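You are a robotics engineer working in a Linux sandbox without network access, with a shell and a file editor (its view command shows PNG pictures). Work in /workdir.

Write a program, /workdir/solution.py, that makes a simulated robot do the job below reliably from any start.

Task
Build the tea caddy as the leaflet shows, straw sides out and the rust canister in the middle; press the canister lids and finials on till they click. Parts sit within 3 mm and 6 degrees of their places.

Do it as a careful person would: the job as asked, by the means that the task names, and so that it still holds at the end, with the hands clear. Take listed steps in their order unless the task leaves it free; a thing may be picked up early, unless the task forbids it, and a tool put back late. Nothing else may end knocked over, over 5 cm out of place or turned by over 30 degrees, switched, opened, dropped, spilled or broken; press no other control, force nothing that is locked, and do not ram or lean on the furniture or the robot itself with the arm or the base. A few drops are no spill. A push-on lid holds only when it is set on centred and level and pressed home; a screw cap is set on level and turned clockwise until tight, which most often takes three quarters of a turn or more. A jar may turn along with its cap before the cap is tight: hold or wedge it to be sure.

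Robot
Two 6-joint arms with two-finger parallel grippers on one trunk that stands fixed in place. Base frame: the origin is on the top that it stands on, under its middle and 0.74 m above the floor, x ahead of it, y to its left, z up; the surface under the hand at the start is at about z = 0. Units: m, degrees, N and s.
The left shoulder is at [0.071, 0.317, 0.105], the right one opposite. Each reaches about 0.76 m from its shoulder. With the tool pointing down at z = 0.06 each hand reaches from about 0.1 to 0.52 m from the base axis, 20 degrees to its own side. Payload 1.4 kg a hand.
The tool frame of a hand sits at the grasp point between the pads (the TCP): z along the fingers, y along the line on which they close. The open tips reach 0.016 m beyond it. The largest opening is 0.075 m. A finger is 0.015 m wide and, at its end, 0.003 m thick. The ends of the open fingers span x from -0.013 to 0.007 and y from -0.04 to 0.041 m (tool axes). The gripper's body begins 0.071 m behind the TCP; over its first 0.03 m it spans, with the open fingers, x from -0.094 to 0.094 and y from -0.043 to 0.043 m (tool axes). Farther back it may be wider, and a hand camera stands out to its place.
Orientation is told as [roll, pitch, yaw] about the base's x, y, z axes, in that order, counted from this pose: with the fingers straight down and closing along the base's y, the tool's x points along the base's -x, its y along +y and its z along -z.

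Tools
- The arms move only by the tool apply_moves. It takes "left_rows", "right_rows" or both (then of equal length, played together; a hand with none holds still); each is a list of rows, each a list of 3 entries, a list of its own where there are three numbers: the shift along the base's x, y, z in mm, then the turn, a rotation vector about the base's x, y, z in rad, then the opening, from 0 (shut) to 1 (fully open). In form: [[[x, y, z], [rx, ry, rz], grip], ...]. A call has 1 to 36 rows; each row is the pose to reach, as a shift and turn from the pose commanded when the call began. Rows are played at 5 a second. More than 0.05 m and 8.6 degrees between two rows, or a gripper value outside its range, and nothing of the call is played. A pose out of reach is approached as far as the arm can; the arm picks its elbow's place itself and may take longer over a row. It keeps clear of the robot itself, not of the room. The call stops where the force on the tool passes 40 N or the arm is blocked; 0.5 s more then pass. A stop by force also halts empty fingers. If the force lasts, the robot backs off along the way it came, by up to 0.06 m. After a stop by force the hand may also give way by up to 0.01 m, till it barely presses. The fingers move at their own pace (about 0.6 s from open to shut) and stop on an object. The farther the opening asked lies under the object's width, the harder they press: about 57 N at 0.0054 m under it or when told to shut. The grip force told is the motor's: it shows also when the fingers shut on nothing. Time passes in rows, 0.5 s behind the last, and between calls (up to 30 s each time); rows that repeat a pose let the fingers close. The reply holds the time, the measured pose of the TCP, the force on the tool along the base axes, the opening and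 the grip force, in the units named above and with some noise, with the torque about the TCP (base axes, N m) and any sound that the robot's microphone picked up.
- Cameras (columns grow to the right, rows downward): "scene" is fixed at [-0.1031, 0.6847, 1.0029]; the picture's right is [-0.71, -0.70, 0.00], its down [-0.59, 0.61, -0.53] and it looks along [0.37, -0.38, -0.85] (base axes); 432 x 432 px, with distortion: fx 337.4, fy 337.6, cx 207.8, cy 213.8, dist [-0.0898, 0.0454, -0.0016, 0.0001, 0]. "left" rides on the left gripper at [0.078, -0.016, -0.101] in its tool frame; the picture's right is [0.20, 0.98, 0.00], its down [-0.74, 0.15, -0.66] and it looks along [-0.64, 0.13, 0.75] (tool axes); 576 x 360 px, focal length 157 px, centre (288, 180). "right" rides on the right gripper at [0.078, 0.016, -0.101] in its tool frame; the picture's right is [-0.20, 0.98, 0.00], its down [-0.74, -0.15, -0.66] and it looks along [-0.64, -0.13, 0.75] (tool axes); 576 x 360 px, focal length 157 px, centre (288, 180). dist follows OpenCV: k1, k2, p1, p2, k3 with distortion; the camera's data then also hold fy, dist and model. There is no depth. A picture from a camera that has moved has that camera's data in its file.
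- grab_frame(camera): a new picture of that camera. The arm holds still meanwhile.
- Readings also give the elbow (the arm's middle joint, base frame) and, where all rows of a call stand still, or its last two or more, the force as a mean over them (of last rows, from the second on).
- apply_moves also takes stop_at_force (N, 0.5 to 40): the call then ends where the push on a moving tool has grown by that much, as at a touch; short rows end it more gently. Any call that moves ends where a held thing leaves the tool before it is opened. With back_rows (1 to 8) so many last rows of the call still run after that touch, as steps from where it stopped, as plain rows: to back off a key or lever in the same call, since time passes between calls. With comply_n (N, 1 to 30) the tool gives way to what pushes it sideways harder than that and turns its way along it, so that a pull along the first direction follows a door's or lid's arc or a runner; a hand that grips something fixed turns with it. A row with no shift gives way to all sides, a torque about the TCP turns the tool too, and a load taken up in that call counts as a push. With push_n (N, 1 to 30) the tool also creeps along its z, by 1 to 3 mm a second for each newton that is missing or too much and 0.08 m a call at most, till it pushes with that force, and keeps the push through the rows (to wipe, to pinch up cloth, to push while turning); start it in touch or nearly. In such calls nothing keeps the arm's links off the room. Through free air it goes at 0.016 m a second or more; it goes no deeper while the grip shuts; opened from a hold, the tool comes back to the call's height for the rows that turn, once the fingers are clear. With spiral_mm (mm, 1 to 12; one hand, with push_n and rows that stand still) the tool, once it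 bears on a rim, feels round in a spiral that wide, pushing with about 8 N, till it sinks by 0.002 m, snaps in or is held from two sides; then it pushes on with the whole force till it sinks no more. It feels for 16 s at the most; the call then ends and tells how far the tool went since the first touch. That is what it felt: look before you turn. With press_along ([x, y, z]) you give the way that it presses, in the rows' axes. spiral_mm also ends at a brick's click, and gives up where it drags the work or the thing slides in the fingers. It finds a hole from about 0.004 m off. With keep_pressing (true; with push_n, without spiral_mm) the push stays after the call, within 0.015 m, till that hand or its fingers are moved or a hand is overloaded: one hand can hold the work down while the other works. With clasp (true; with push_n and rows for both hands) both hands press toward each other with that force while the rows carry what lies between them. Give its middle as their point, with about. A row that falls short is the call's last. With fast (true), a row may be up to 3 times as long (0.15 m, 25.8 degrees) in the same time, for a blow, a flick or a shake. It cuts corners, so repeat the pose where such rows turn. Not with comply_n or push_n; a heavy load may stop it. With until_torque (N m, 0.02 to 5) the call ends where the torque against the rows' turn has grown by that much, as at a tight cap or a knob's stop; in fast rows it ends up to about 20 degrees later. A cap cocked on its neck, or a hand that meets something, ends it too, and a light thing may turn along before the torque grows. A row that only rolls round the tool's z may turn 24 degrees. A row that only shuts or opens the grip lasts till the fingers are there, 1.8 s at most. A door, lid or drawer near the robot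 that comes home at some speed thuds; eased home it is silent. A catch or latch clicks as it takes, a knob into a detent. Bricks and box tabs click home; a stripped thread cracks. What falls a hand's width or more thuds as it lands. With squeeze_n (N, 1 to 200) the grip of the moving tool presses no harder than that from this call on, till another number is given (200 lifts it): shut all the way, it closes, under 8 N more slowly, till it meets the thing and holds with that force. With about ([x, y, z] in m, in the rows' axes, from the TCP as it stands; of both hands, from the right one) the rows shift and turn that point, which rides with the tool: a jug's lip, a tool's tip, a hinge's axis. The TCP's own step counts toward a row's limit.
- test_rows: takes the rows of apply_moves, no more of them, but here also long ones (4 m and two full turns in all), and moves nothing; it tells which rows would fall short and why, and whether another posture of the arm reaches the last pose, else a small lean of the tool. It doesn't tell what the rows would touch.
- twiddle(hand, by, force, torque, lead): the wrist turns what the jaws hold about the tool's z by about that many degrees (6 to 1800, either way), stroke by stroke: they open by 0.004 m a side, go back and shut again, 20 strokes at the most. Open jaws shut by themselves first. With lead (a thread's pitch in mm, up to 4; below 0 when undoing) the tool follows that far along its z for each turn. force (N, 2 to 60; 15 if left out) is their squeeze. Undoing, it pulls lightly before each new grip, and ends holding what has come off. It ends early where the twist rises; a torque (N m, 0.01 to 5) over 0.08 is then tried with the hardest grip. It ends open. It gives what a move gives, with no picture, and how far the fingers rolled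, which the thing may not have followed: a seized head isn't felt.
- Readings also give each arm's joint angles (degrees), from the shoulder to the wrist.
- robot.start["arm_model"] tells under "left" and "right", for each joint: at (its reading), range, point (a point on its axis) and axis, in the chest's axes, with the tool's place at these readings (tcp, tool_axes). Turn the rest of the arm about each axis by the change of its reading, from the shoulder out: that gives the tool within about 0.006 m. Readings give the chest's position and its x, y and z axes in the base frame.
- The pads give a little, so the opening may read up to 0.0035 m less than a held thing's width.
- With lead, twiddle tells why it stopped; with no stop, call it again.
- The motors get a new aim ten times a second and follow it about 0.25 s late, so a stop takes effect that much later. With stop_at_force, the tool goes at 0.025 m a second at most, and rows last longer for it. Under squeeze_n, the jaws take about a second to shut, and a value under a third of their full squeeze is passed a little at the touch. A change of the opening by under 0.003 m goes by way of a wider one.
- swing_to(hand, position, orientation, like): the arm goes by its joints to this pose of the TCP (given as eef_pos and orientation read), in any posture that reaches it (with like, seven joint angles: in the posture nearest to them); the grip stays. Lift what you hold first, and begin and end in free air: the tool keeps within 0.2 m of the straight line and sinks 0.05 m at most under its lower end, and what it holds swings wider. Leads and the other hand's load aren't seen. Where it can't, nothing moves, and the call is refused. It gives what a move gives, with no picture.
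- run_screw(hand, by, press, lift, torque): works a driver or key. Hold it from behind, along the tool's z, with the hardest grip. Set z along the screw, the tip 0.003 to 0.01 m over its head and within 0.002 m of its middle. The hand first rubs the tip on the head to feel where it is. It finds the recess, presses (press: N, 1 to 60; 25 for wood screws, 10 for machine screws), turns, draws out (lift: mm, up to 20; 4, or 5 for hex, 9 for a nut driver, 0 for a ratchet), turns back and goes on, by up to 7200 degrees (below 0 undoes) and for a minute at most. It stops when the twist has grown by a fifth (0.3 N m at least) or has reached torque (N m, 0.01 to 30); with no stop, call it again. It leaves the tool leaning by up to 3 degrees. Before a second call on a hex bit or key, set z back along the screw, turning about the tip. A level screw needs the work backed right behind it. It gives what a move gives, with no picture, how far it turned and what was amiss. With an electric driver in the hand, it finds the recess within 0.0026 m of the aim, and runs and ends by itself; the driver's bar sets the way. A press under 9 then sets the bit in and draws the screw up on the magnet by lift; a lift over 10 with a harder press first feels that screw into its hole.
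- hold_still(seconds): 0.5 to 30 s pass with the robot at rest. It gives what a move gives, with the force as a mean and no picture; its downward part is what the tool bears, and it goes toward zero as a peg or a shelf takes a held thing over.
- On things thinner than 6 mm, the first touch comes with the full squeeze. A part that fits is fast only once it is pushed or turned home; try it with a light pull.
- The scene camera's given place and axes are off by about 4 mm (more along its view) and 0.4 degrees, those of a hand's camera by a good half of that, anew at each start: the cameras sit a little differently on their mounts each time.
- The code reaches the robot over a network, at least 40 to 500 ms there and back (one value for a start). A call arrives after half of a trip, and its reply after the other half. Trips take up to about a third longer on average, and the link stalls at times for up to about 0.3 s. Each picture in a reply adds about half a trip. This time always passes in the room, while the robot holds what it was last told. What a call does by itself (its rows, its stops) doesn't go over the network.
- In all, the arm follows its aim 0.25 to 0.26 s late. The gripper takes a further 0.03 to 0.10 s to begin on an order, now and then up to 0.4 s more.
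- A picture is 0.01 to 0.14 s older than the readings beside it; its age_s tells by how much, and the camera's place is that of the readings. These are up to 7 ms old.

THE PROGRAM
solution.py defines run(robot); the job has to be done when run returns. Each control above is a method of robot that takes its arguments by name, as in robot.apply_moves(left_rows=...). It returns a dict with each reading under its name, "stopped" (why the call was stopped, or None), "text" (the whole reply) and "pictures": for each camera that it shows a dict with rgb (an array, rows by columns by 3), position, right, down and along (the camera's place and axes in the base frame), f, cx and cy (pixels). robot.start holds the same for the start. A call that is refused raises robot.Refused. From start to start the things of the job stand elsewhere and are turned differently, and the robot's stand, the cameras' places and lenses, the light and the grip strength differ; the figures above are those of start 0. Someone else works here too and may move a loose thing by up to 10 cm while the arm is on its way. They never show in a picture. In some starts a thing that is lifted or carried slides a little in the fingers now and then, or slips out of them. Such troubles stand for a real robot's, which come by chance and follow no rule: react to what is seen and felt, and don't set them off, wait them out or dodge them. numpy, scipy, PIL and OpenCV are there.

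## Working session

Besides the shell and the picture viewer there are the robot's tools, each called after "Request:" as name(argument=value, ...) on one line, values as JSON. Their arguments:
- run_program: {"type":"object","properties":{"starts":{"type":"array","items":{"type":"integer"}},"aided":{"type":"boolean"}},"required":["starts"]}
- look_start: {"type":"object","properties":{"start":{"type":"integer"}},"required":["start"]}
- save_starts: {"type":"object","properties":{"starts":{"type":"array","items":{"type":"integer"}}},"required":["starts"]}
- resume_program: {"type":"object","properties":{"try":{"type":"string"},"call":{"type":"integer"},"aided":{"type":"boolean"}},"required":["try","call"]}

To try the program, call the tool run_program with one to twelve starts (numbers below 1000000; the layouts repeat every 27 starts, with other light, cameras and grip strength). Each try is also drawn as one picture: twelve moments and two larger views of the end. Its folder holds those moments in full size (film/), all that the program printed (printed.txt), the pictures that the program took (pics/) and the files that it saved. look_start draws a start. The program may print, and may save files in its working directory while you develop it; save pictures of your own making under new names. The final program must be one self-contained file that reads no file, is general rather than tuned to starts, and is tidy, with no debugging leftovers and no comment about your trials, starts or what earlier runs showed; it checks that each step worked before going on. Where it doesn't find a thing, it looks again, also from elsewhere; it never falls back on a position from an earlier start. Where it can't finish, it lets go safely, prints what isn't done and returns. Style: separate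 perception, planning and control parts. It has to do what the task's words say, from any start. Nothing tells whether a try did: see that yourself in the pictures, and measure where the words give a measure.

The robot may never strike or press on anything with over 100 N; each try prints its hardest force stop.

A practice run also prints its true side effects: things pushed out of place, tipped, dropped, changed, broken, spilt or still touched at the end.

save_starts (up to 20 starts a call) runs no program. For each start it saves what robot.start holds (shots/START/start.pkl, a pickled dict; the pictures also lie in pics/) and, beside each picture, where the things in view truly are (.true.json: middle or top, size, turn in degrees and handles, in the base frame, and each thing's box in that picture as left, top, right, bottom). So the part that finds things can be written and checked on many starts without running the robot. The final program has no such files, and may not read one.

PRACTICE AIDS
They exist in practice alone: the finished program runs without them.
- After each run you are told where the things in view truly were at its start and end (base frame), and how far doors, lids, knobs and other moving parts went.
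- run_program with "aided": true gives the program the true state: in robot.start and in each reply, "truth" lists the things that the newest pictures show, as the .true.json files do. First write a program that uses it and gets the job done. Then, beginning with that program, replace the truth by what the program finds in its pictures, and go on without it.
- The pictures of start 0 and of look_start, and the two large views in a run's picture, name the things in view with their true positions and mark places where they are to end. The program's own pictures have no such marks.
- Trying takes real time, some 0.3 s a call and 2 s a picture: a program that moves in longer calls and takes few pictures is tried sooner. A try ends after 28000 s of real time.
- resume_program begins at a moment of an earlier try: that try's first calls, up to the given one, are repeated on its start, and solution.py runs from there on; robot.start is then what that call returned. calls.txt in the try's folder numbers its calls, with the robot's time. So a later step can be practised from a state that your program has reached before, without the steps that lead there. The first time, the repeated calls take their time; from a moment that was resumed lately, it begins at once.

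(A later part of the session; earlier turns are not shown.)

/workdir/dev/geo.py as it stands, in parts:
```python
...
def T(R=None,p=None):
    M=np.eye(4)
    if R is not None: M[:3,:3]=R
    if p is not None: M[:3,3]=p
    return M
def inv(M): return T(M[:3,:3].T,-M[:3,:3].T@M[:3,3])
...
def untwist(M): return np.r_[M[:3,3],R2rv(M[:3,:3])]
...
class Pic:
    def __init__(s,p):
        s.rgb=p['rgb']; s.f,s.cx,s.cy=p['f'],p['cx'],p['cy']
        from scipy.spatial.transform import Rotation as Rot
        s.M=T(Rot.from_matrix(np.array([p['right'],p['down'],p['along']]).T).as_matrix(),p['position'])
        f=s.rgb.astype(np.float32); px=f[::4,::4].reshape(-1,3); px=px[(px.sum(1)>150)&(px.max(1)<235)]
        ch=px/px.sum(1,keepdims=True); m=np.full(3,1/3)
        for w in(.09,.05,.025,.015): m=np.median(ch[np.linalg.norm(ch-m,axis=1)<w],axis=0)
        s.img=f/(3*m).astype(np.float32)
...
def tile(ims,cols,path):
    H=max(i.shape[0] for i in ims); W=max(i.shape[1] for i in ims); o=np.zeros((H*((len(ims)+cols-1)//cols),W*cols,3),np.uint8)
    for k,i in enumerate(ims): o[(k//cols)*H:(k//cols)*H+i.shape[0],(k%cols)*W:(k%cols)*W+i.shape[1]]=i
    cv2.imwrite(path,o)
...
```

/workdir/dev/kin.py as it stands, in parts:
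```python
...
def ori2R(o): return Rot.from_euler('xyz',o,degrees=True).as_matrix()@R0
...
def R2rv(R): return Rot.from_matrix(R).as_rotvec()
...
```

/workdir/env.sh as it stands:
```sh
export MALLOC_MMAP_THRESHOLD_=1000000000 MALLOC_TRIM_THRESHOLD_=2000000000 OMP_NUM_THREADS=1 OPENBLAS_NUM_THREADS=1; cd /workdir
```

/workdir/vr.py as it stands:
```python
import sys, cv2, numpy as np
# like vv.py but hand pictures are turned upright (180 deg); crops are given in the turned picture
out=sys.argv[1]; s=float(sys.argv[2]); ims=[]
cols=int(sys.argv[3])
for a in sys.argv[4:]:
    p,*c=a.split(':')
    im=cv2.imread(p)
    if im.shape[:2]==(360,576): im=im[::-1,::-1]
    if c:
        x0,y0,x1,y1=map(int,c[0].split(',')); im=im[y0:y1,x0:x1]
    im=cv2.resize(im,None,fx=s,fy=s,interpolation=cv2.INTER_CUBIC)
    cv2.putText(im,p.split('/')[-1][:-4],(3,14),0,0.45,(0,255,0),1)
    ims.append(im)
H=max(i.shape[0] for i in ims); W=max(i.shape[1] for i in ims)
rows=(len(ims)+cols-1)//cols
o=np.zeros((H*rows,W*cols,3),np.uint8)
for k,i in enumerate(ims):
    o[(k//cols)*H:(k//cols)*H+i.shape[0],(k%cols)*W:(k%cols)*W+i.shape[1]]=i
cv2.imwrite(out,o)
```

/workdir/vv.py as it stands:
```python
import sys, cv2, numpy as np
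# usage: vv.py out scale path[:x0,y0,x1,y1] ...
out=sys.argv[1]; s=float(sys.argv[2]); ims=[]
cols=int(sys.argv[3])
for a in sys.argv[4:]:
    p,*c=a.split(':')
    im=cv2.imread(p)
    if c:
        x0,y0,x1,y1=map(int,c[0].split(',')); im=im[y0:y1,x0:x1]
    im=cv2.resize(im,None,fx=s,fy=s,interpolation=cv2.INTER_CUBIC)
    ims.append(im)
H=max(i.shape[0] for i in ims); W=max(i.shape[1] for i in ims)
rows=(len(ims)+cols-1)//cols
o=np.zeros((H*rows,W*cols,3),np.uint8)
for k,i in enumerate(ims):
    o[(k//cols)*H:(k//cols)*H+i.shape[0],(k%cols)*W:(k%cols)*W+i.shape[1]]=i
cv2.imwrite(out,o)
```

```bash
. /workdir/env.sh; cat dev/t1.py; cat dev/t5.py; cat dev/collect2.py; cat dev/t6.py; ls runs/004_start0/pics runs/007_start13/pics | head -150; cat shots/0/pics/*.true.json 2>/dev/null | head -c 1500; ls shots/0 shots/0/pics
```

```text
import sys; sys.path.insert(0,'/workdir/dev')
from geo import *; from kin import *; import pickle,itertools
G0=dict(th=.015,rx=.08,ry=.05,rw=.0036,rh=.072,pr=.0028,top=.096,sp=.047,ro=.0234,rgh=.0045,ri=.021,lx=.0995,ly=.0695,z0=0.)
def plinth(g):
    S=[Box([-g['lx'],-g['ly'],g['z0']],[g['lx'],g['ly'],g['th']],WOOD)]
    for i in(-1,1):
        for j in(-1,1):
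            x,y=i*g['rx'],j*g['ry'];w=g['rw']
            S+=[Box([x-w,y-w,g['th']],[x+w,y+w,g['rh']],BRASS),Cone(g['rh'],g['pr'],g['top'],g['pr'],BRASS,(x,y))]
    S+=[Cone(g['th'],g['ro'],g['th']+g['rgh'],g['ro'],BRASS,(i*g['sp'],0),bore=g['ri']) for i in(-1,0,1)]
    return S
GRIP=[Box([-.03,-.09,-.15],[.04,.09,-.06],DARK),Box([-.015,.035,-.07],[.015,.07,.016],DARK),Box([-.015,-.07,-.07],[.015,-.035,.016],DARK)]
def coarse(pic,C,bodies):
    o=outline(pic,C,bodies,0,6); e=CHROMA[o['mb']]-CHROMA[o['ma']]; k=np.linalg.norm(e,axis=1)>0.2
    X=xf(inv(C)@bodies[0][0],o['P'][k]); n=o['n'][k]; e=e[k]; ch=cv2.GaussianBlur(chroma(pic.img),(0,0),1.5)
    g=np.radians(np.arange(-9,9.1,1.)); rv=np.array(list(itertools.product(g,g,g[::2])))
    from scipy.spatial.transform import Rotation as Rot
    uv=pic.proj(np.einsum('kij,nj->kni',Rot.from_rotvec(rv).as_matrix(),X))
    sc=np.clip(((sample(ch,uv+3*n)-sample(ch,uv-3*n))*e).sum(-1)/(e*e).sum(1),-.5,.8).mean(1)
    return C@inv(T(rv2R(rv[sc.argmax()]))),sc.max()
def fit(pic,C,bodies,reaches=(8,6,4,3,2,2)):
    for r in reaches:
        o=outline(pic,C,bodies,0); off,w=match(pic,o,r); J=edge_jac(pic,inv(C)@bodies[0][0],o); x=np.zeros(6)
        for it in range(5):
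            res=off-J@x; ww=w/(1+(res/(0.25*r if it else r))**2)
            x=np.linalg.solve(J.T@(J*ww[:,None])+np.diag([3e3]*3+[1e2]*3),J.T@(ww*off))
        C=C@inv(twist(x))
    o=outline(pic,C,bodies,0); o['off'],o['w']=match(pic,o,2)
    return C,o
if __name__=='__main__':
  out={}
  for st in (1,3,13):
    log=pickle.load(open(f'runs/005_start{st}/log.pkl','rb'))['L']; ims=[]; res=[]
    for e in log:
        t=[x for x in e['truth'] if x['name']=='caddy plinth']
        if not t: continue
        t=t[0]; M=planar(*t['centre'][:2],np.radians(t['yaw'])); pic=Pic(e['pic'])
        tool=T(e['R'],e['p']); bodies=[(M,plinth(G0))]
        if len(outline(pic,pic.M,bodies,0)['uv'])<200: continue
        C,sc=coarse(pic,pic.M,bodies); C,o=fit(pic,C,bodies)
        d=untwist(inv(tool)@C@inv(pic.M)@tool); good=(o['w']>0.15)&(abs(o['off'])<1)
        res.append(dict(e=e,C=C,M=M,good=good.mean()))
        if len(res)<0: print(st,round(sc,2),len(o['w']),good.mean().round(2),(d[:3]*1000).round(1),np.degrees(d[3:]).round(1),np.degrees(e['q']).round(), t['centre'])
        lo=o['uv'].min(0).astype(int)-8; ims.append(draw(pic,[o],4,(*lo,*(lo+[220,170]))))
    out[st]=res
  tile(ims[6:10],2,'v/a.png'); pickle.dump(out,open('dev/pnp.pkl','wb'))
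import sys; sys.path.insert(0,'/workdir/dev')
from geo import *; from kin import *; import pickle
np.set_printoptions(linewidth=220,suppress=True,precision=2)
out=pickle.load(open('dev/pnp2.pkl','rb'))
def adj(M):
    R,p=M[:3,:3],M[:3,3]; K=np.array([[0,-p[2],p[1]],[p[2],0,-p[0]],[-p[1],p[0],0]]); return np.block([[R,K@R],[np.zeros((3,3)),R]])
for st in out:
    R=out[st]; K=Kin(pickle.load(open(f'shots/{st}/start.pkl','rb')),'left'); Ms=[]
    for i,r in enumerate(R):
        e=r['e']; r['dir']=np.sign(e['q']-R[i-1]['e']['q'])*(i>0)
        if not Ms or np.abs(Ms[-1]-r['M']).max()>0.003: Ms.append(r['M'])
        r['k']=len(Ms)-1
    R=[r for r in R if r['good']>0.72]
    mount=inv(T(R[0]['e']['R'],R[0]['e']['p']))@Pic(R[0]['e']['pic']).M
    ms=np.mean([untwist(inv(mount)@inv(T(r['e']['R'],r['e']['p']))@Pic(r['e']['pic']).M) for r in R],0); mount=mount@twist(ms)
    for r in R:
        e=r['e']; r['Cn']=Pic(e['pic']).M; t=r['tool']=r['Cn']@inv(mount); p,Rr,P,A=K.fk(e['q'],True); g=np.array([0,0,-9.8])
        com=[((P[1]+P[2])/2,1.3,1),((P[2]+P[3])/2,1.0,2),((P[3]+P[4])/2,.45,3),((P[4]+P[5])/2,.4,4),(xf(t,np.array([0.008,0,-.09])),.7,5)]
        r['tau']=np.array([sum(A[j]@np.cross(c-P[j],m*g) for c,m,l in com if l>=j) for j in range(6)])
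        r['P']=P;r['A']=A;r['S']=np.vstack([np.cross(P,A).T,A.T])
    def design(r,mode):
        B=adj(inv(r['tool'])); J=B@r['S']; cols=[J,np.eye(6)]; sd=[[.05]*6,[.003]*3+[.005]*3]
        Pk=np.zeros((6,1+3*len(Ms))); W=-B@adj(r['M']); Pk[:,0]=W[:,2]; Pk[:,1+3*r['k']:4+3*r['k']]=W[:,[0,1,5]]; cols.append(Pk); sd.append([.001]+[.0004,.0004,.005]*len(Ms))
        if 't' in mode: cols.append(W[:,3:5]); sd.append([.02]*2)
        if 'x' in mode: cols.append(np.column_stack([B@np.r_[np.cross(r['P'][j],a),a] for j,a in((3,np.cross(r['A'][3],r['A'][4])),(4,np.cross(r['A'][4],r['A'][5])),(2,np.cross(r['A'][2],r['P'][3]-r['P'][2])*4),(2,(r['P'][3]-r['P'][2])*4))])); sd.append([.02]*4)
        if 'g' in mode: cols.append(J*r['tau']); sd.append([.03]*6)
        if 'd' in mode: cols.append(J*r['dir']); sd.append([.01]*6)
        if 's' in mode: cols+= [J*np.sin(r['e']['q']),J*np.cos(r['e']['q'])]; sd.append([.01]*12)
        if 'l' in mode: cols.append(np.vstack([np.column_stack([r['tool'][:3,:3].T@(K.fk(r['e']['q'],True)[2][j+1]-K.fk(r['e']['q'],True)[2][j]) for j in (1,2,3)]),np.zeros((3,3))])); sd.append([.01]*3)
        return np.hstack(cols),np.concatenate(sd)
    print('start',st,len(R))
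    for mode in ['tgd','xgd','txgd']:
        A=[];Y=[]
        for r in R:
            D,sd=design(r,mode); A.append(D); Y.append(untwist(inv(r['tool'])@r['C']@inv(mount)))
        A=np.array(A);Y=np.array(Y);w=1/np.array([.0007]*3+[.002]*3); x=np.zeros(len(sd)); Y0=Y.copy()
        for it in range(3):
            H=np.einsum('nij,i,nik->jk',A,w*w,A)+np.diag(sd**-2.); x=np.linalg.solve(H,np.einsum('nij,i,ni->j',A,w*w,Y))
            for i,r in enumerate(R):   # second-order term of the joint offsets
                p0,R0_=K.fk(r['e']['q']); p1,R1=K.fk(r['e']['q']+x[:6]); Y[i]=Y0[i]-(untwist(inv(T(R0_,p0))@T(R1,p1)@twist(x[6:12]))-A[i,:,:12]@x[:12])
        rr=Y-A@x; n=13+3*len(Ms)
        print(' ',mode.ljust(3),'rms',np.sqrt((rr**2).mean(0))*([1000]*3+[57.3]*3),'dq',np.degrees(x[:6]),'mnt',x[6:9]*1000,'|',np.degrees(x[n:n+6]))
    if st==1:
        for r,v in zip(R,rr): print(np.degrees(r['e']['q']).round(),v*([1000]*3+[57.3]*3),round(r['good'],2),r['e']['pic']['age_s'])
import sys,time; sys.path.insert(0,'/workdir/dev')
from ex import *
HP=np.array([[0,.045,.016],[0,-.045,.016],[.04,.09,-.07],[-.04,.09,-.07],[.04,-.09,-.07],[-.04,-.09,-.07],[.1,0,-.085],[.1,-.03,-.085],[.1,0,-.12],[0,0,-.15]])
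def run(robot):
    L=Arm(robot,'left'); R=Arm(robot,'right'); rng=np.random.default_rng(2)
    tr=robot.start['truth']
    def find(n): return [np.array(x['centre']) for x in tr if x['name']==n]
    pc=find('caddy plinth')[0]
    def safe(A,q,m=0):
        p,Rr=A.K.fk(q); P=p+HP@Rr.T
        lim=np.where(np.linalg.norm(P[:,:2]-pc[:2],axis=1)<0.2,0.12,np.where(P[:,1]>0.15,0.085,0.045))
        return (P[:,2]>lim+m).all() and P[:,0].max()<0.56 and P[:,1].max()<0.8 and np.hypot(p[0]-.06,p[1]-A.K.pt[0][1])>0.17 and p[1]>(-0.15 if A is L else -1)
    def view(A,c,d0,d1,tag):
        for _ in range(4000):
            v=rng.normal(size=3); v[2]=abs(v[2]); v/=np.linalg.norm(v); eye=c+v*rng.uniform(d0,d1)
            az=np.degrees(np.arctan2(eye[1]-A.K.pt[0][1],eye[0]-.06))
            Rr=ori2R([0,0,az])@R0@ori2R([rng.uniform(-40,40),rng.uniform(-50,15),0])@rv2R([0,0,rng.uniform(-2,2)])
            t,Rc=CAMT[A.side]; p=eye-Rr@t; X=(c-eye)@(Rr@Rc)
            if X[2]<0.03: continue
            u,w=157*X[:2]/X[2]
            if not(abs(u)<110 and -120<w<-60) or (p+HP@Rr.T)[:,2].min()<0.045: continue
            q,m=A.K.ik(p,Rr)
            if m<3 or not safe(A,q): continue
            q0=A.K.ik(A.cp,A.cR,A.q)[0]
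            if not all(safe(A,q0+(q-q0)*s,-0.004) for s in np.linspace(.05,1,15)):
                h=(q0+q)/2; h[1:5]=np.radians([15,70,55,90])
                if not all(safe(A,a+(b-a)*s,-0.004) for s in np.linspace(.05,1,15) for a,b in((q0,h),(h,q))): continue
                A.goq(h)
            A.go(p,Rr,hold=1); A.pic(); A.log[-1]['tag']=tag; return
        log('no view',tag)
    p=L.p.copy(); p[2]=0.2; L.go(p,L.radial(p,-25))
    for i in range(8):
        view(L,pc*[1,1,0.3],0.16,0.3,'plinth')
        t=[x for x in L.log[-1]['truth'] if x['name']=='caddy plinth']
        if t: pc=np.array(t[0]['centre'])
    fin=[np.array(x['centre']) for e in L.log for x in e['truth'] if x['name']=='brass finial']
    for c,n,d0,d1,tag in [(find('grooved post')[3],5,.09,.13,'post'),(find('rust tea canister')[0],5,.09,.14,'can'),(find('long straw panel')[0],5,.12,.2,'panel'),(find('caddy collar')[0],5,.13,.2,'collar'),(find('sunburst lid')[0],6,.1,.17,'sun')]+[(f,5,.07,.13,'finial') for f in fin[:1]]:
        for i in range(n): view(L,c,d0,d1,tag)
    L.go([0.3,0.3,0.22],ori2R([0,-25,0]))
    R.go([0.38,-0.29,0.15],R.radial([0.38,-0.29],-20))
    for i in range(6): view(R,find('canister lid')[1],.07,.13,'lid')
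    R.go([0.38,-0.29,0.15],R.radial([0.38,-0.29],-20))
    # fingers against the plain wall
    for A,p in((L,[0.4,0.4,0.35]),(R,[0.4,-0.3,0.35])):
        A.go(p,A.radial(p,-70))
        for g in(1,.66,.33,0):
            A.rows([[[0,0,0],[0,0,0],g]]*4); A.pic(); A.log[-1]['tag']='finger'
        A.rows([[[0,0,0],[0,0,0],1]]*4)
    L.go([0.3,0.3,0.22],ori2R([0,-25,0]))
    p=np.array([0.36,-0.08,0.1]); R.go([0.38,-0.29,0.2],R.radial([0.38,-0.29],-25)); 
    for dy in (0,-54,36,-100):
        R.go(p,ori2R([0,0,36+dy]),hold=1)
        L.go([0.33,0.1,0.3],ori2R([0,-45,-75]),hold=1); L.pic(); L.log[-1].update(tag='other',op=R.p,oR=R.R)
    pickle.dump(dict(L=L.log,R=R.log),open('log.pkl','wb'))
import pickle,sys; sys.path.insert(0,'dev')
from geo import *
np.set_printoptions(linewidth=200,suppress=True,precision=1)
d=pickle.load(open('runs/007_start13/log.pkl','rb'))
F=[e for e in d['L'] if e['tag']=='finger']; pic=Pic(F[0]['pic']); Mt=inv(T(F[0]['R'],F[0]['p']))@pic.M
print([e['w'] for e in F], Mt*1000)
Mt[:3,3]+=[.001,.0018,-.0015]
def tri(sg,obs):
    A=np.zeros((3,3));b=np.zeros(3)
    for k,(u,v) in obs.items():
        uv=np.array([575-((u-448*k+.5)/1.6-.5+160),359-((v+.5)/1.6-.5+40)]); r=Mt[:3,:3]@pic.rays(uv); o=Mt[:3,3]-[0,sg*F[k]['w']/2,0]
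        Q=np.eye(3)-np.outer(r,r);A+=Q;b+=Q@o
    return np.linalg.solve(A,b)*1000
print('tipL',tri(1,{0:(141,250),1:(609,253),2:(1078,258),3:(1549,262)}))
print('tipR',tri(-1,{0:(278,274),1:(703,270),2:(1128,266),3:(1552,262)}))
print('A',tri(-1,{0:(419,155),1:(821,152),2:(1225,146)}))
print('Lcorner',tri(1,{0:(29,93),1:(510,96),2:(993,96),3:(1480,100)}))
print('Lbar',tri(1,{0:(203,124),1:(690,128),2:(1180,133),3:(1672,137)}))
print('Lknee',tri(1,{0:(48,140),1:(528,146),2:(1008,151),3:(1489,156)}))
print('Lk2',tri(1,{0:(118,215),1:(588,219),2:(1060,223),3:(1533,227)}))
print('Rk2',tri(-1,{0:(308,242),1:(728,238),2:(1149,233),3:(1568,228)}))
ims=[]
for e in [e for e in d['L'] if e['tag']=='other']:
    p=Pic(e['pic']); A=inv(p.M)@T(e['oR'],e['op']); im=draw(p,[],6,up=False)
    def ln(a,b,c): cv2.line(im,*[tuple(((p.proj(xf(A,np.array(v)))+.5)*6).astype(int)) for v in(a,b)],c,1)
    for z in(-.071,-.101):
        c=[[.043,.094,z],[-.043,.094,z],[-.043,-.094,z],[.043,-.094,z]]
        for i in range(4): ln(c[i],c[i-1],(0,255,0))
        c=[[.094,.043,z],[-.094,.043,z],[-.094,-.043,z],[.094,-.043,z]]
        for i in range(4): ln(c[i],c[i-1],(0,0,255))
    for s in(-1,1): ln([0,s*.0375,.016],[0,s*.0375,-.071],(255,255,0))
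    ims.append(np.ascontiguousarray(im[60*6:190*6,210*6:350*6][::-1,::-1]))
tile(ims,2,'v/a.png')
runs/004_start0/pics:
000_left.json
000_left.png
000_right.json
000_right.png
000_scene.json
000_scene.png
005_left.json
005_left.png
007_left.json
007_left.png
010_left.json
010_left.png
013_left.json
013_left.png
016_left.json
016_left.png
018_left.json
018_left.png
020_left.json
020_left.png
023_left.json
023_left.png
025_left.json
025_left.png
029_left.json
029_left.png
031_left.json
031_left.png
033_left.json
033_left.png
039_left.json
039_left.png
041_left.json
041_left.png
043_right.json
043_right.png
046_right.json
046_right.png
048_right.json
048_right.png
050_right.json
050_right.png
053_right.json
053_right.png
055_right.json
055_right.png

runs/007_start13/pics:
000_left.json
000_left.png
000_right.json
000_right.png
000_scene.json
000_scene.png
004_left.json
004_left.png
006_left.json
006_left.png
009_left.json
009_left.png
011_left.json
011_left.png
014_left.json
014_left.png
016_left.json
016_left.png
019_left.json
019_left.png
021_left.json
021_left.png
024_left.json
024_left.png
026_left.json
026_left.png
030_left.json
030_left.png
034_left.json
034_left.png
037_left.json
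037_left.png
041_left.json
041_left.png
044_left.json
044_left.png
047_left.json
047_left.png
049_left.json
049_left.png
053_left.json
053_left.png
056_left.json
056_left.png
058_left.json
058_left.png
061_left.json
061_left.png
065_left.json
065_left.png
067_left.json
067_left.png
071_left.json
071_left.png
076_right.json
076_right.png
081_left.json
081_left.png
083_left.json
083_left.png
086_left.json
086_left.png
088_left.json
088_left.png
093_right.json
093_right.png
095_right.json
095_right.png
097_right.json
097_right.png
100_right.json
100_right.png
107_left.json
107_left.png
110_left.json
110_left.png
114_left.json
114_left.png
117_left.json
117_left.png
{"time_s": 0.0, "things": [{"name": "caddy plinth", "centre": [0.337, 0.208, 0.048], "size": [0.2, 0.14, 0.096], "yaw": -24.0, "tilt": 0, "foot_top_z": [0.0, 0.096], "box": [0, 92, 72, 228]}, {"name": "teal tea canister", "centre": [0.248, 0.655, 0.021], "size": [0.041, 0.041, 0.042], "yaw": 79.0, "tilt": 0, "foot_top_z": [0.0, 0.043], "box": [300, 140, 333, 180]}, {"name": "rust tea canister", "centre": [0.473, 0.558, 0.021], "size": [0.041, 0.041, 0.042], "yaw": -1.0, "tilt": 0, "foot_top_z": [0.0, 0.043], "box": [228, 223, 251, 250]}, {"name": "golden tea canister", "centre": [0.466, 0.636, 0.021], "size": [0.041, 0.041, 0.042], "yaw": -29.0, "tilt": 0, "foot_top_z": [0.0, 0.043], "box": [265, 226, 285, 253]}, {"name": "grooved post", "centre": [0.167, 0.587, 0.03], "size": [0.024, 0.024, 0.06], "yaw": 61.0, "tilt": 0, "foot_top_z": [0.0, 0.06], "box": [255, 58, 295, 109]}, {"name": "grooved post", "centre": [0.352, 0.724, 0.03], "size": [0.024, 0.024, 0.06], "yaw": -54.0, "tilt": 0, "foot_top_z": [0.0, 0.06]}, {"name": "grooved post", "centre": [0.627, 0.568, 0.03], "size": [0.024, 0.024, 0.06], "yaw": -30.0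, "tilt": 0, "foot_top_z": [0.0, 0.06], "box": [237, 255, 249, 265]}, {"name": "grooved post", "centre": [0.278, 0.373, 0.03], "size": [0.024, 0.024, 0.06], "yaw": 7.0, "tilt": 0, "foot_top_z": [0.0, 0.06], "box": [41, 120, 119, 161]}, {"name": "short straw panel", "centre": [0.199, 0.467, 0.035], "size": [0.082, 0.005, 0.059], "yaw": -78.0, "tilt": 0, "foot_top_z": [0shots/0:
pics
start.pkl

shots/0/pics:
000_left.json
000_left.png
000_left.true.json
000_right.json
000_right.png
000_right.true.json
000_scene.json
000_scene.png
000_scene.true.json
```

View /workdir/start0/pics/000_scene.png

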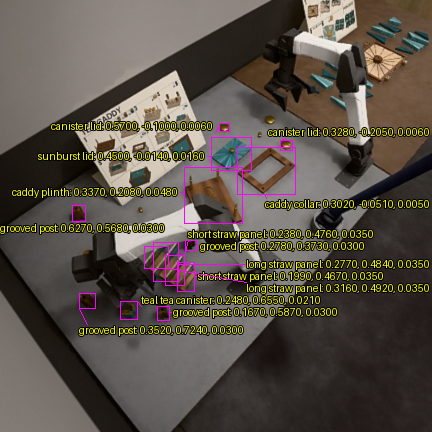

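```bash
. /workdir/env.sh; P=runs/004_start0/pics; python3 vr.py v/a.png 1 3 $P/005_left.png $P/007_left.png $P/010_left.png $P/013_left.png $P/016_left.png $P/018_left.png $P/020_left.png $P/023_left.png $P/025_left.png $P/029_left.png $P/031_left.png $P/033_left.png
```

```text
(no output)
```

View /workdir/v/a.png

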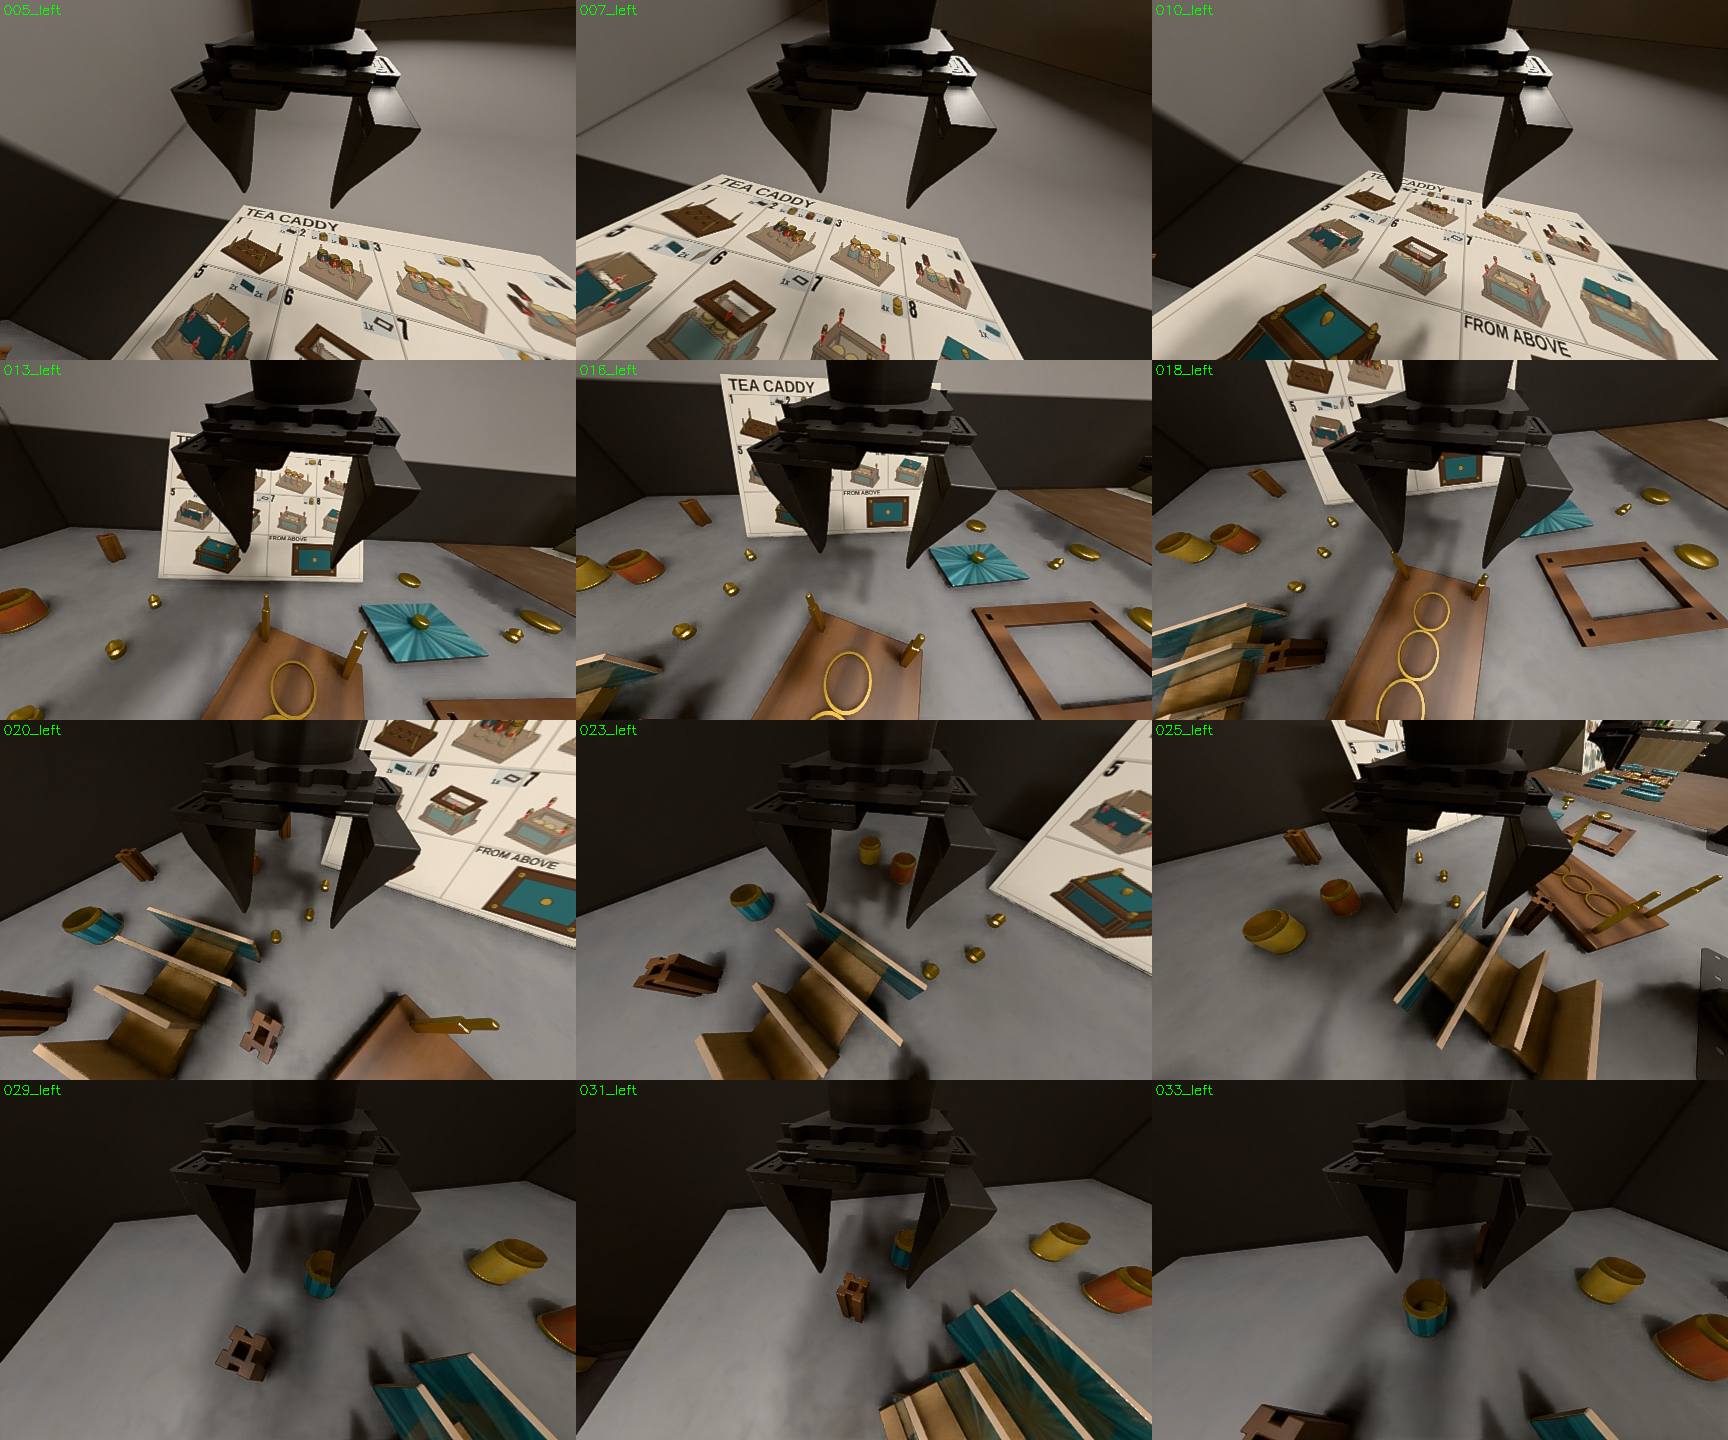

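```bash
. /workdir/env.sh; P=runs/004_start0/pics; python3 vr.py v/a.png 1 3 $P/039_left.png $P/041_left.png $P/043_right.png $P/046_right.png $P/048_right.png $P/050_right.png $P/053_right.png $P/055_right.png runs/007_start13/pics/095_right.png
```

```text
(no output)
```

View /workdir/v/a.png

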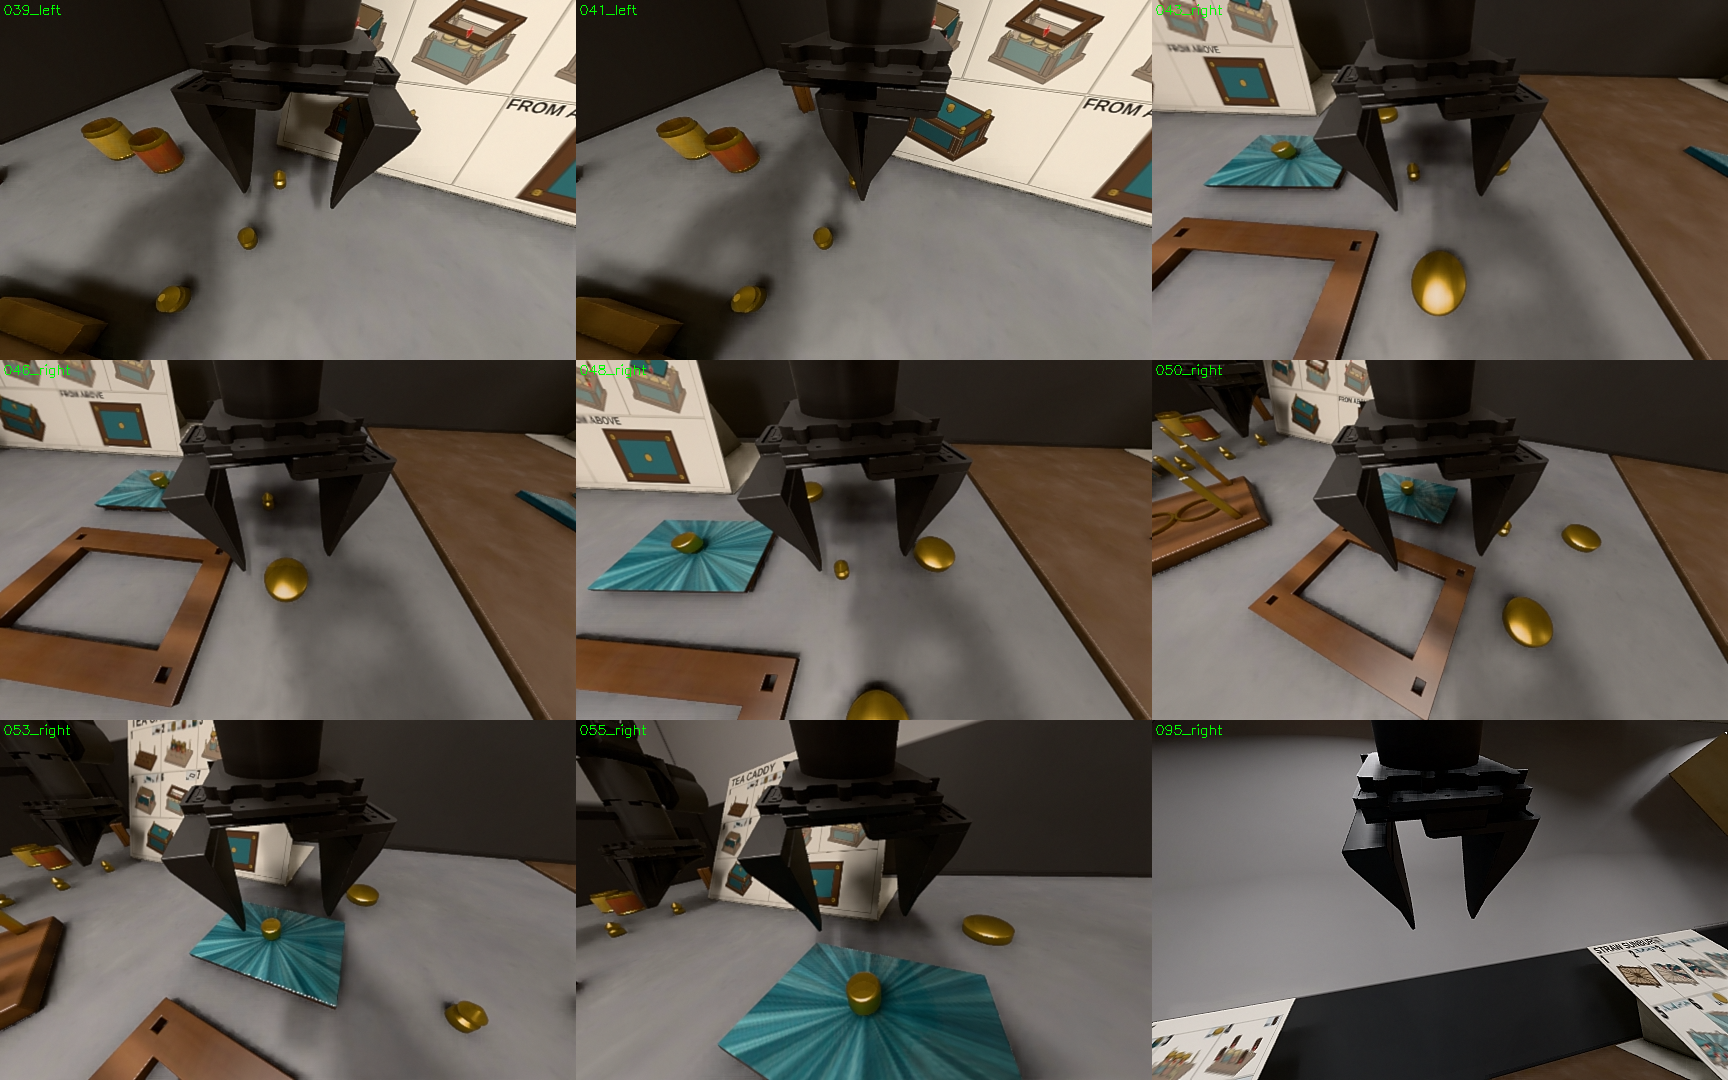

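```bash
. /workdir/env.sh; cat > dev/crops.py <<'E'
import sys,pickle; sys.path.insert(0,'/workdir/dev')
import numpy as np, cv2, glob
from geo import *
name=sys.argv[1]; n=int(sys.argv[2]); half=float(sys.argv[3]); el=float(sys.argv[4])
C=[]
for f in ['runs/004_start0/log.pkl','runs/007_start13/log.pkl','runs/005_start1/log.pkl','runs/005_start3/log.pkl','runs/005_start13/log.pkl']:
    d=pickle.load(open(f,'rb'))
    if not isinstance(d,dict): d={'L':d}
    for side in d:
        for e in d[side]:
            p=e['pic']
            for t in e['truth'] or []:
                if name in t['name'] and 'box' in t:
                    v=np.array(t['centre'])-p['position']; dist=np.linalg.norm(v); b=t['box']
                    if b[0]<8 or b[1]<8 or b[2]>568 or b[3]>352: continue
                    if (b[1]+b[3])/2>165 and abs((b[0]+b[2])/2-288)<125: continue
                    if -v[2]/dist>np.sin(np.radians(el)): continue
                    C.append((dist,p,b,np.degrees(np.arcsin(-v[2]/dist))))
C.sort(key=lambda c:c[0]); ims=[]
for dist,p,b,e in C[:n]:
    r=np.array([((b[0]+b[2])/2-p['cx'])/p['f'],((b[1]+b[3])/2-p['cy'])/p['f'],1]); M=np.array([p['right'],p['down'],p['along']]).T
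    z=M@r; z/=np.linalg.norm(z); x=np.cross(z,[0,0,1]); x/=np.linalg.norm(x); y=np.cross(z,x)
    g=np.linspace(-half,half,300)/dist; D=(z+g[None,:,None]*x+g[:,None,None]*y)@M
    uv=(D[...,:2]/D[...,2:]*p['f']+[p['cx']-.5,p['cy']-.5]).astype(np.float32)
    im=cv2.remap(p['rgb'][...,::-1].copy(),uv[...,0],uv[...,1],cv2.INTER_CUBIC); im=((im/255.)**.65*255).astype(np.uint8)
    cv2.putText(im,'%.2f el%d'%(dist,e),(3,14),0,.45,(0,255,0),1); ims.append(im)
tile(ims,len(ims),sys.argv[5])
E
python3 dev/crops.py finial 5 .02 50 v/1.png; python3 dev/crops.py "canister lid" 5 .032 45 v/2.png; python3 dev/crops.py "tea canister" 5 .04 45 v/3.png;  python3 dev/crops.py sunburst 5 .07 40 v/4.png; python3 dev/crops.py post 5 .04 90 v/5.png
python3 -c "
import cv2,numpy as np
cv2.imwrite('v/a.png',np.vstack([cv2.imread(f'v/{i}.png') for i in range(1,6)]))"
python3 - <<'E'
import pickle,numpy as np,sys
sys.path.insert(0,'dev')
from geo import *; from kin import *
np.set_printoptions(precision=1,suppress=True,linewidth=200)
for s in (0,1,2,3,4,5,18,27):
    st=pickle.load(open(f'shots/{s}/start.pkl','rb')); o=[]
    for side in('left','right'):
        p=st['pictures'][side]; M=inv(T(ori2R(st[side+'_orientation']),st[side+'_eef_pos']))@Pic(p).M
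        o+=[M[:3,3]*1000,np.degrees(R2rv(M[:3,:3])),p['f'],p['cx'],p['cy'],p.get('dist')]
    print(s,*o)
print(p)
E
```

```text
0 [  78.3  -17.2 -101.1] [-34.4 -27.9  74.7] 157.1 288.0 180.0 None [  77.6   15.5 -100.2] [-29.6 -36.2  96.8] 157.1 288.0 180.0 None
1 [  78.8  -16.2 -101.4] [-34.3 -27.9  74.7] 157.1 288.0 180.0 None [  79.2   15.8 -100. ] [-29.6 -36.2  96.8] 157.1 288.0 180.0 None
2 [  77.5  -15.9 -100.9] [-34.4 -27.8  74.7] 157.1 288.0 180.0 None [  78.1   17.2 -100.1] [-29.5 -36.1  96.9] 157.1 288.0 180.0 None
3 [  78.   -16.7 -100.8] [-34.3 -27.9  74.6] 157.1 288.0 180.0 None [  77.4   16.2 -100.2] [-29.4 -36.2  96.8] 157.1 288.0 180.0 None
4 [  78.2  -16.9 -100.7] [-34.4 -27.9  74.6] 157.1 288.0 180.0 None [  77.8   15.3 -100.1] [-29.6 -36.2  96.8] 157.1 288.0 180.0 None
5 [  77.8  -16.7 -100.7] [-34.3 -28.   74.7] 157.1 288.0 180.0 None [  77.5   16.1 -100.2] [-29.5 -36.3  96.8] 157.1 288.0 180.0 None
18 [  78.9  -16.1 -100.8] [-34.3 -28.   74.7] 157.1 288.0 180.0 None [ 78.5  15.4 -99.9] [-29.4 -36.2  96.9] 157.1 288.0 180.0 None
27 [  77.8  -16.  -100.9] [-34.3 -28.   74.7] 157.1 288.0 180.0 None [  78.1   16.9 -100.2] [-29.5 -36.3  96.9] 157.1 288.0 180.0 None
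{'position': array([ 0.3, -0.3,  0.2]), 'right': array([ 0.2,  1. , -0. ]), 'down': array([ 0.8, -0.2,  0.6]), 'along': array([ 0.6, -0.1, -0.8]), 'f': 157.1, 'cx': 288.0, 'cy': 180.0, 'age_s': 0.039, 'rgb': array([[[114,  93,  72],
        [115,  94,  74],
        [116,  94,  75],
        ...,
        [122,  81,  46],
        [122,  81,  46],
        [121,  79,  45]],

       [[113,  91,  71],
        [114,  92,  72],
        [116,  94,  75],
        ...,
        [120,  79,  45],
        [120,  79,  45],
        [120,  78,  44]],

       [[115,  92,  73],
        [113,  91,  72],
        [114,  93,  74],
        ...,
        [119,  77,  45],
        [117,  76,  43],
        [117,  77,  43]],

       ...,

       [[ 85,  95,  89],
        [ 97,  95,  88],
        [120, 100,  90],
        ...,
        [ 49,  48,  42],
        [ 49,  47,  41],
        [ 50,  48,  43]],

       [[ 78,  88,  85],
        [ 85,  80,  76],
        [107,  83,  76],
        ...,
        [ 50,  48,  42],
        [ 51,  50,  43],
        [ 49,  48,  43]],

       [[ 74,  84,  83],
        [ 78,  70,  68],
        [ 97,  70,  65],
        ...,
        [ 49,  47,  41],
        [ 48,  46,  40],
        [ 49,  47,  42]]], shape=(360, 576, 3), dtype=uint8)}Traceback (most recent call last):
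  File "/workdir/dev/crops.py", line 27, in <module>
    tile(ims,len(ims),sys.argv[5])
    ~~~~^^^^^^^^^^^^^^^^^^^^^^^^^^
  File "/workdir/dev/geo.py", line 133, in tile
    H=max(i.shape[0] for i in ims); W=max(i.shape[1] for i in ims); o=np.zeros((H*((len(ims)+cols-1)//cols),W*cols,3),np.uint8)
ValueError: max() iterable argument is empty
Traceback (most recent call last):
  File "/workdir/dev/crops.py", line 27, in <module>
    tile(ims,len(ims),sys.argv[5])
    ~~~~^^^^^^^^^^^^^^^^^^^^^^^^^^
  File "/workdir/dev/geo.py", line 133, in tile
    H=max(i.shape[0] for i in ims); W=max(i.shape[1] for i in ims); o=np.zeros((H*((len(ims)+cols-1)//cols),W*cols,3),np.uint8)
ValueError: max() iterable argument is empty
Traceback (most recent call last):
  File "/workdir/dev/crops.py", line 27, in <module>
    tile(ims,len(ims),sys.argv[5])
    ~~~~^^^^^^^^^^^^^^^^^^^^^^^^^^
  File "/workdir/dev/geo.py", line 133, in tile
    H=max(i.shape[0] for i in ims); W=max(i.shape[1] for i in ims); o=np.zeros((H*((len(ims)+cols-1)//cols),W*cols,3),np.uint8)
ValueError: max() iterable argument is empty
Traceback (most recent call last):
  File "/workdir/dev/crops.py", line 27, in <module>
    tile(ims,len(ims),sys.argv[5])
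    ~~~~^^^^^^^^^^^^^^^^^^^^^^^^^^
  File "/workdir/dev/geo.py", line 133, in tile
    H=max(i.shape[0] for i in ims); W=max(i.shape[1] for i in ims); o=np.zeros((H*((len(ims)+cols-1)//cols),W*cols,3),np.uint8)
ValueError: max() iterable argument is empty
Traceback (most recent call last):
  File "/workdir/dev/crops.py", line 27, in <module>
    tile(ims,len(ims),sys.argv[5])
    ~~~~^^^^^^^^^^^^^^^^^^^^^^^^^^
  File "/workdir/dev/geo.py", line 133, in tile
    H=max(i.shape[0] for i in ims); W=max(i.shape[1] for i in ims); o=np.zeros((H*((len(ims)+cols-1)//cols),W*cols,3),np.uint8)
ValueError: max() iterable argument is empty
[ WARN:0@0.017] global loadsave.cpp:275 findDecoder imread_('v/1.png'): can't open/read file: check file path/integrity
[ WARN:0@0.018] global loadsave.cpp:275 findDecoder imread_('v/2.png'): can't open/read file: check file path/integrity
[ WARN:0@0.018] global loadsave.cpp:275 findDecoder imread_('v/3.png'): can't open/read file: check file path/integrity
[ WARN:0@0.018] global loadsave.cpp:275 findDecoder imread_('v/4.png'): can't open/read file: check file path/integrity
[ WARN:0@0.018] global loadsave.cpp:275 findDecoder imread_('v/5.png'): can't open/read file: check file path/integrity
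Traceback (most recent call last):
  File "<string>", line 3, in <module>
    cv2.imwrite('v/a.png',np.vstack([cv2.imread(f'v/{i}.png') for i in range(1,6)]))
    ~~~~~~~~~~~^^^^^^^^^^^^^^^^^^^^^^^^^^^^^^^^^^^^^^^^^^^^^^^^^^^^^^^^^^^^^^^^^^^^^
cv2.error: OpenCV(4.12.0) :-1: error: (-5:Bad argument) in function 'imwrite'
> Overload resolution failed:
>  - img data type = object is not supported
>  - Expected Ptr<cv::UMat> for argument 'img'
```

```bash
. /workdir/env.sh; python3 - <<'E'
import pickle,numpy as np,sys
sys.path.insert(0,'dev')
from geo import *; from kin import *
np.set_printoptions(precision=2,suppress=True,linewidth=200)
for f in ['runs/004_start0/log.pkl','runs/007_start13/log.pkl','runs/005_start1/log.pkl','runs/005_start3/log.pkl']:
    d=pickle.load(open(f,'rb'))
    for side in d:
        if not d[side]: continue
        M=np.array([untwist(inv(T(e['R'],e['p']))@Pic(e['pic']).M) for e in d[side]])*([1000]*3+[57.3]*3)
        print(f,side,M.mean(0),M.std(0))
print(d['L'][0]['truth'][0], repr(d['L'][0]['pic']['position']), d['L'][0]['pic']['right'].tolist())
E
sed -i "s/if name in t\['name'\] and 'box' in t:/if name in t['name']:/; s/b=t\['box'\]/X=v@np.array([p['right'],p['down'],p['along']]).T; u=X[:2]\/max(X[2],1e-3)*157+[288,180]; b=[*(u-10),*(u+10)]/" dev/crops.py
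python3 dev/crops.py finial 5 .025 50 v/1.png; python3 dev/crops.py "canister lid" 5 .035 45 v/2.png; python3 dev/crops.py "tea canister" 5 .045 45 v/3.png;  python3 dev/crops.py sunburst 5 .07 40 v/4.png; python3 dev/crops.py post 5 .04 90 v/5.png
python3 -c "
import cv2,numpy as np
cv2.imwrite('v/a.png',np.vstack([cv2.imread(f'v/{i}.png') for i in range(1,6)]))"
```

```text
runs/004_start0/log.pkl L [  78.04  -16.65 -100.83  -34.37  -28.01   74.72] [0.35 0.24 0.35 0.04 0.05 0.03]
runs/004_start0/log.pkl R [  77.95   15.37 -100.06  -29.49  -36.29   96.85] [0.24 0.25 0.18 0.06 0.05 0.05]
runs/007_start13/log.pkl L [  78.01  -16.   -100.65  -34.35  -27.95   74.73] [0.52 0.36 0.37 0.05 0.05 0.05]
runs/007_start13/log.pkl R [  78.65   16.91 -100.51  -29.48  -36.24   96.87] [0.11 0.29 0.16 0.04 0.03 0.02]
runs/005_start1/log.pkl L [  78.17  -16.53 -101.18  -34.34  -27.95   74.71] [0.36 0.32 0.19 0.04 0.05 0.04]
runs/005_start3/log.pkl L [  77.74  -16.32 -100.72  -34.34  -27.95   74.63] [0.23 0.32 0.19 0.05 0.05 0.04]
{'name': 'caddy plinth', 'centre': [0.34, 0.23, 0.048], 'size': [0.2, 0.14, 0.096], 'yaw': -90.0, 'tilt': 0, 'foot_top_z': [0.0, 0.096]} array([0.29, 0.19, 0.32]) [-0.5146, 0.5332, -0.6715]Traceback (most recent call last):
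  File "/workdir/dev/crops.py", line 27, in <module>
    tile(ims,len(ims),sys.argv[5])
    ~~~~^^^^^^^^^^^^^^^^^^^^^^^^^^
  File "/workdir/dev/geo.py", line 133, in tile
    H=max(i.shape[0] for i in ims); W=max(i.shape[1] for i in ims); o=np.zeros((H*((len(ims)+cols-1)//cols),W*cols,3),np.uint8)
ValueError: max() iterable argument is empty
[ WARN:0@0.011] global loadsave.cpp:275 findDecoder imread_('v/1.png'): can't open/read file: check file path/integrity
Traceback (most recent call last):
  File "<string>", line 3, in <module>
    cv2.imwrite('v/a.png',np.vstack([cv2.imread(f'v/{i}.png') for i in range(1,6)]))
                          ~~~~~~~~~^^^^^^^^^^^^^^^^^^^^^^^^^^^^^^^^^^^^^^^^^^^^^^^^
ValueError: all the input arrays must have same number of dimensions, but the array at index 0 has 2 dimension(s) and the array at index 1 has 3 dimension(s)
```

```bash
. /workdir/env.sh; python3 - <<'E'
import pickle
for f in ['runs/004_start0/log.pkl','runs/007_start13/log.pkl','runs/005_start1/log.pkl']:
    d=pickle.load(open(f,'rb')); print({t['name'] for s in d for e in d[s] for t in e['truth']})
E
P=runs/004_start0/pics; python3 vr.py v/1.png 10 5 $P/053_right.png:450,282,480,312 $P/039_left.png:158,284,188,314  $P/039_left.png:233,222,263,252 $P/013_left.png:101,274,131,304 $P/048_right.png:251,195,281,225
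python3 -c "
import cv2,numpy as np
a=cv2.imread('v/1.png'); cv2.imwrite('v/1.png',((a/255.)**.65*255).astype(np.uint8))
cv2.imwrite('v/a.png',np.vstack([cv2.imread(f'v/{i}.png') for i in range(1,6)]))"
```

```text
{'caddy collar', 'teal tea canister', 'rust tea canister', 'sunburst lid', 'canister lid', 'grooved post', 'golden tea canister', 'long straw panel', 'short straw panel', 'caddy plinth', 'brass finial'}
{'caddy collar', 'teal tea canister', 'rust tea canister', 'sunburst lid', 'golden tea canister', 'grooved post', 'canister lid', 'short straw panel', 'long straw panel', 'caddy plinth'}
{'caddy collar', 'teal tea canister', 'rust tea canister', 'sunburst lid', 'canister lid', 'grooved post', 'golden tea canister', 'short straw panel', 'long straw panel', 'caddy plinth'}
```

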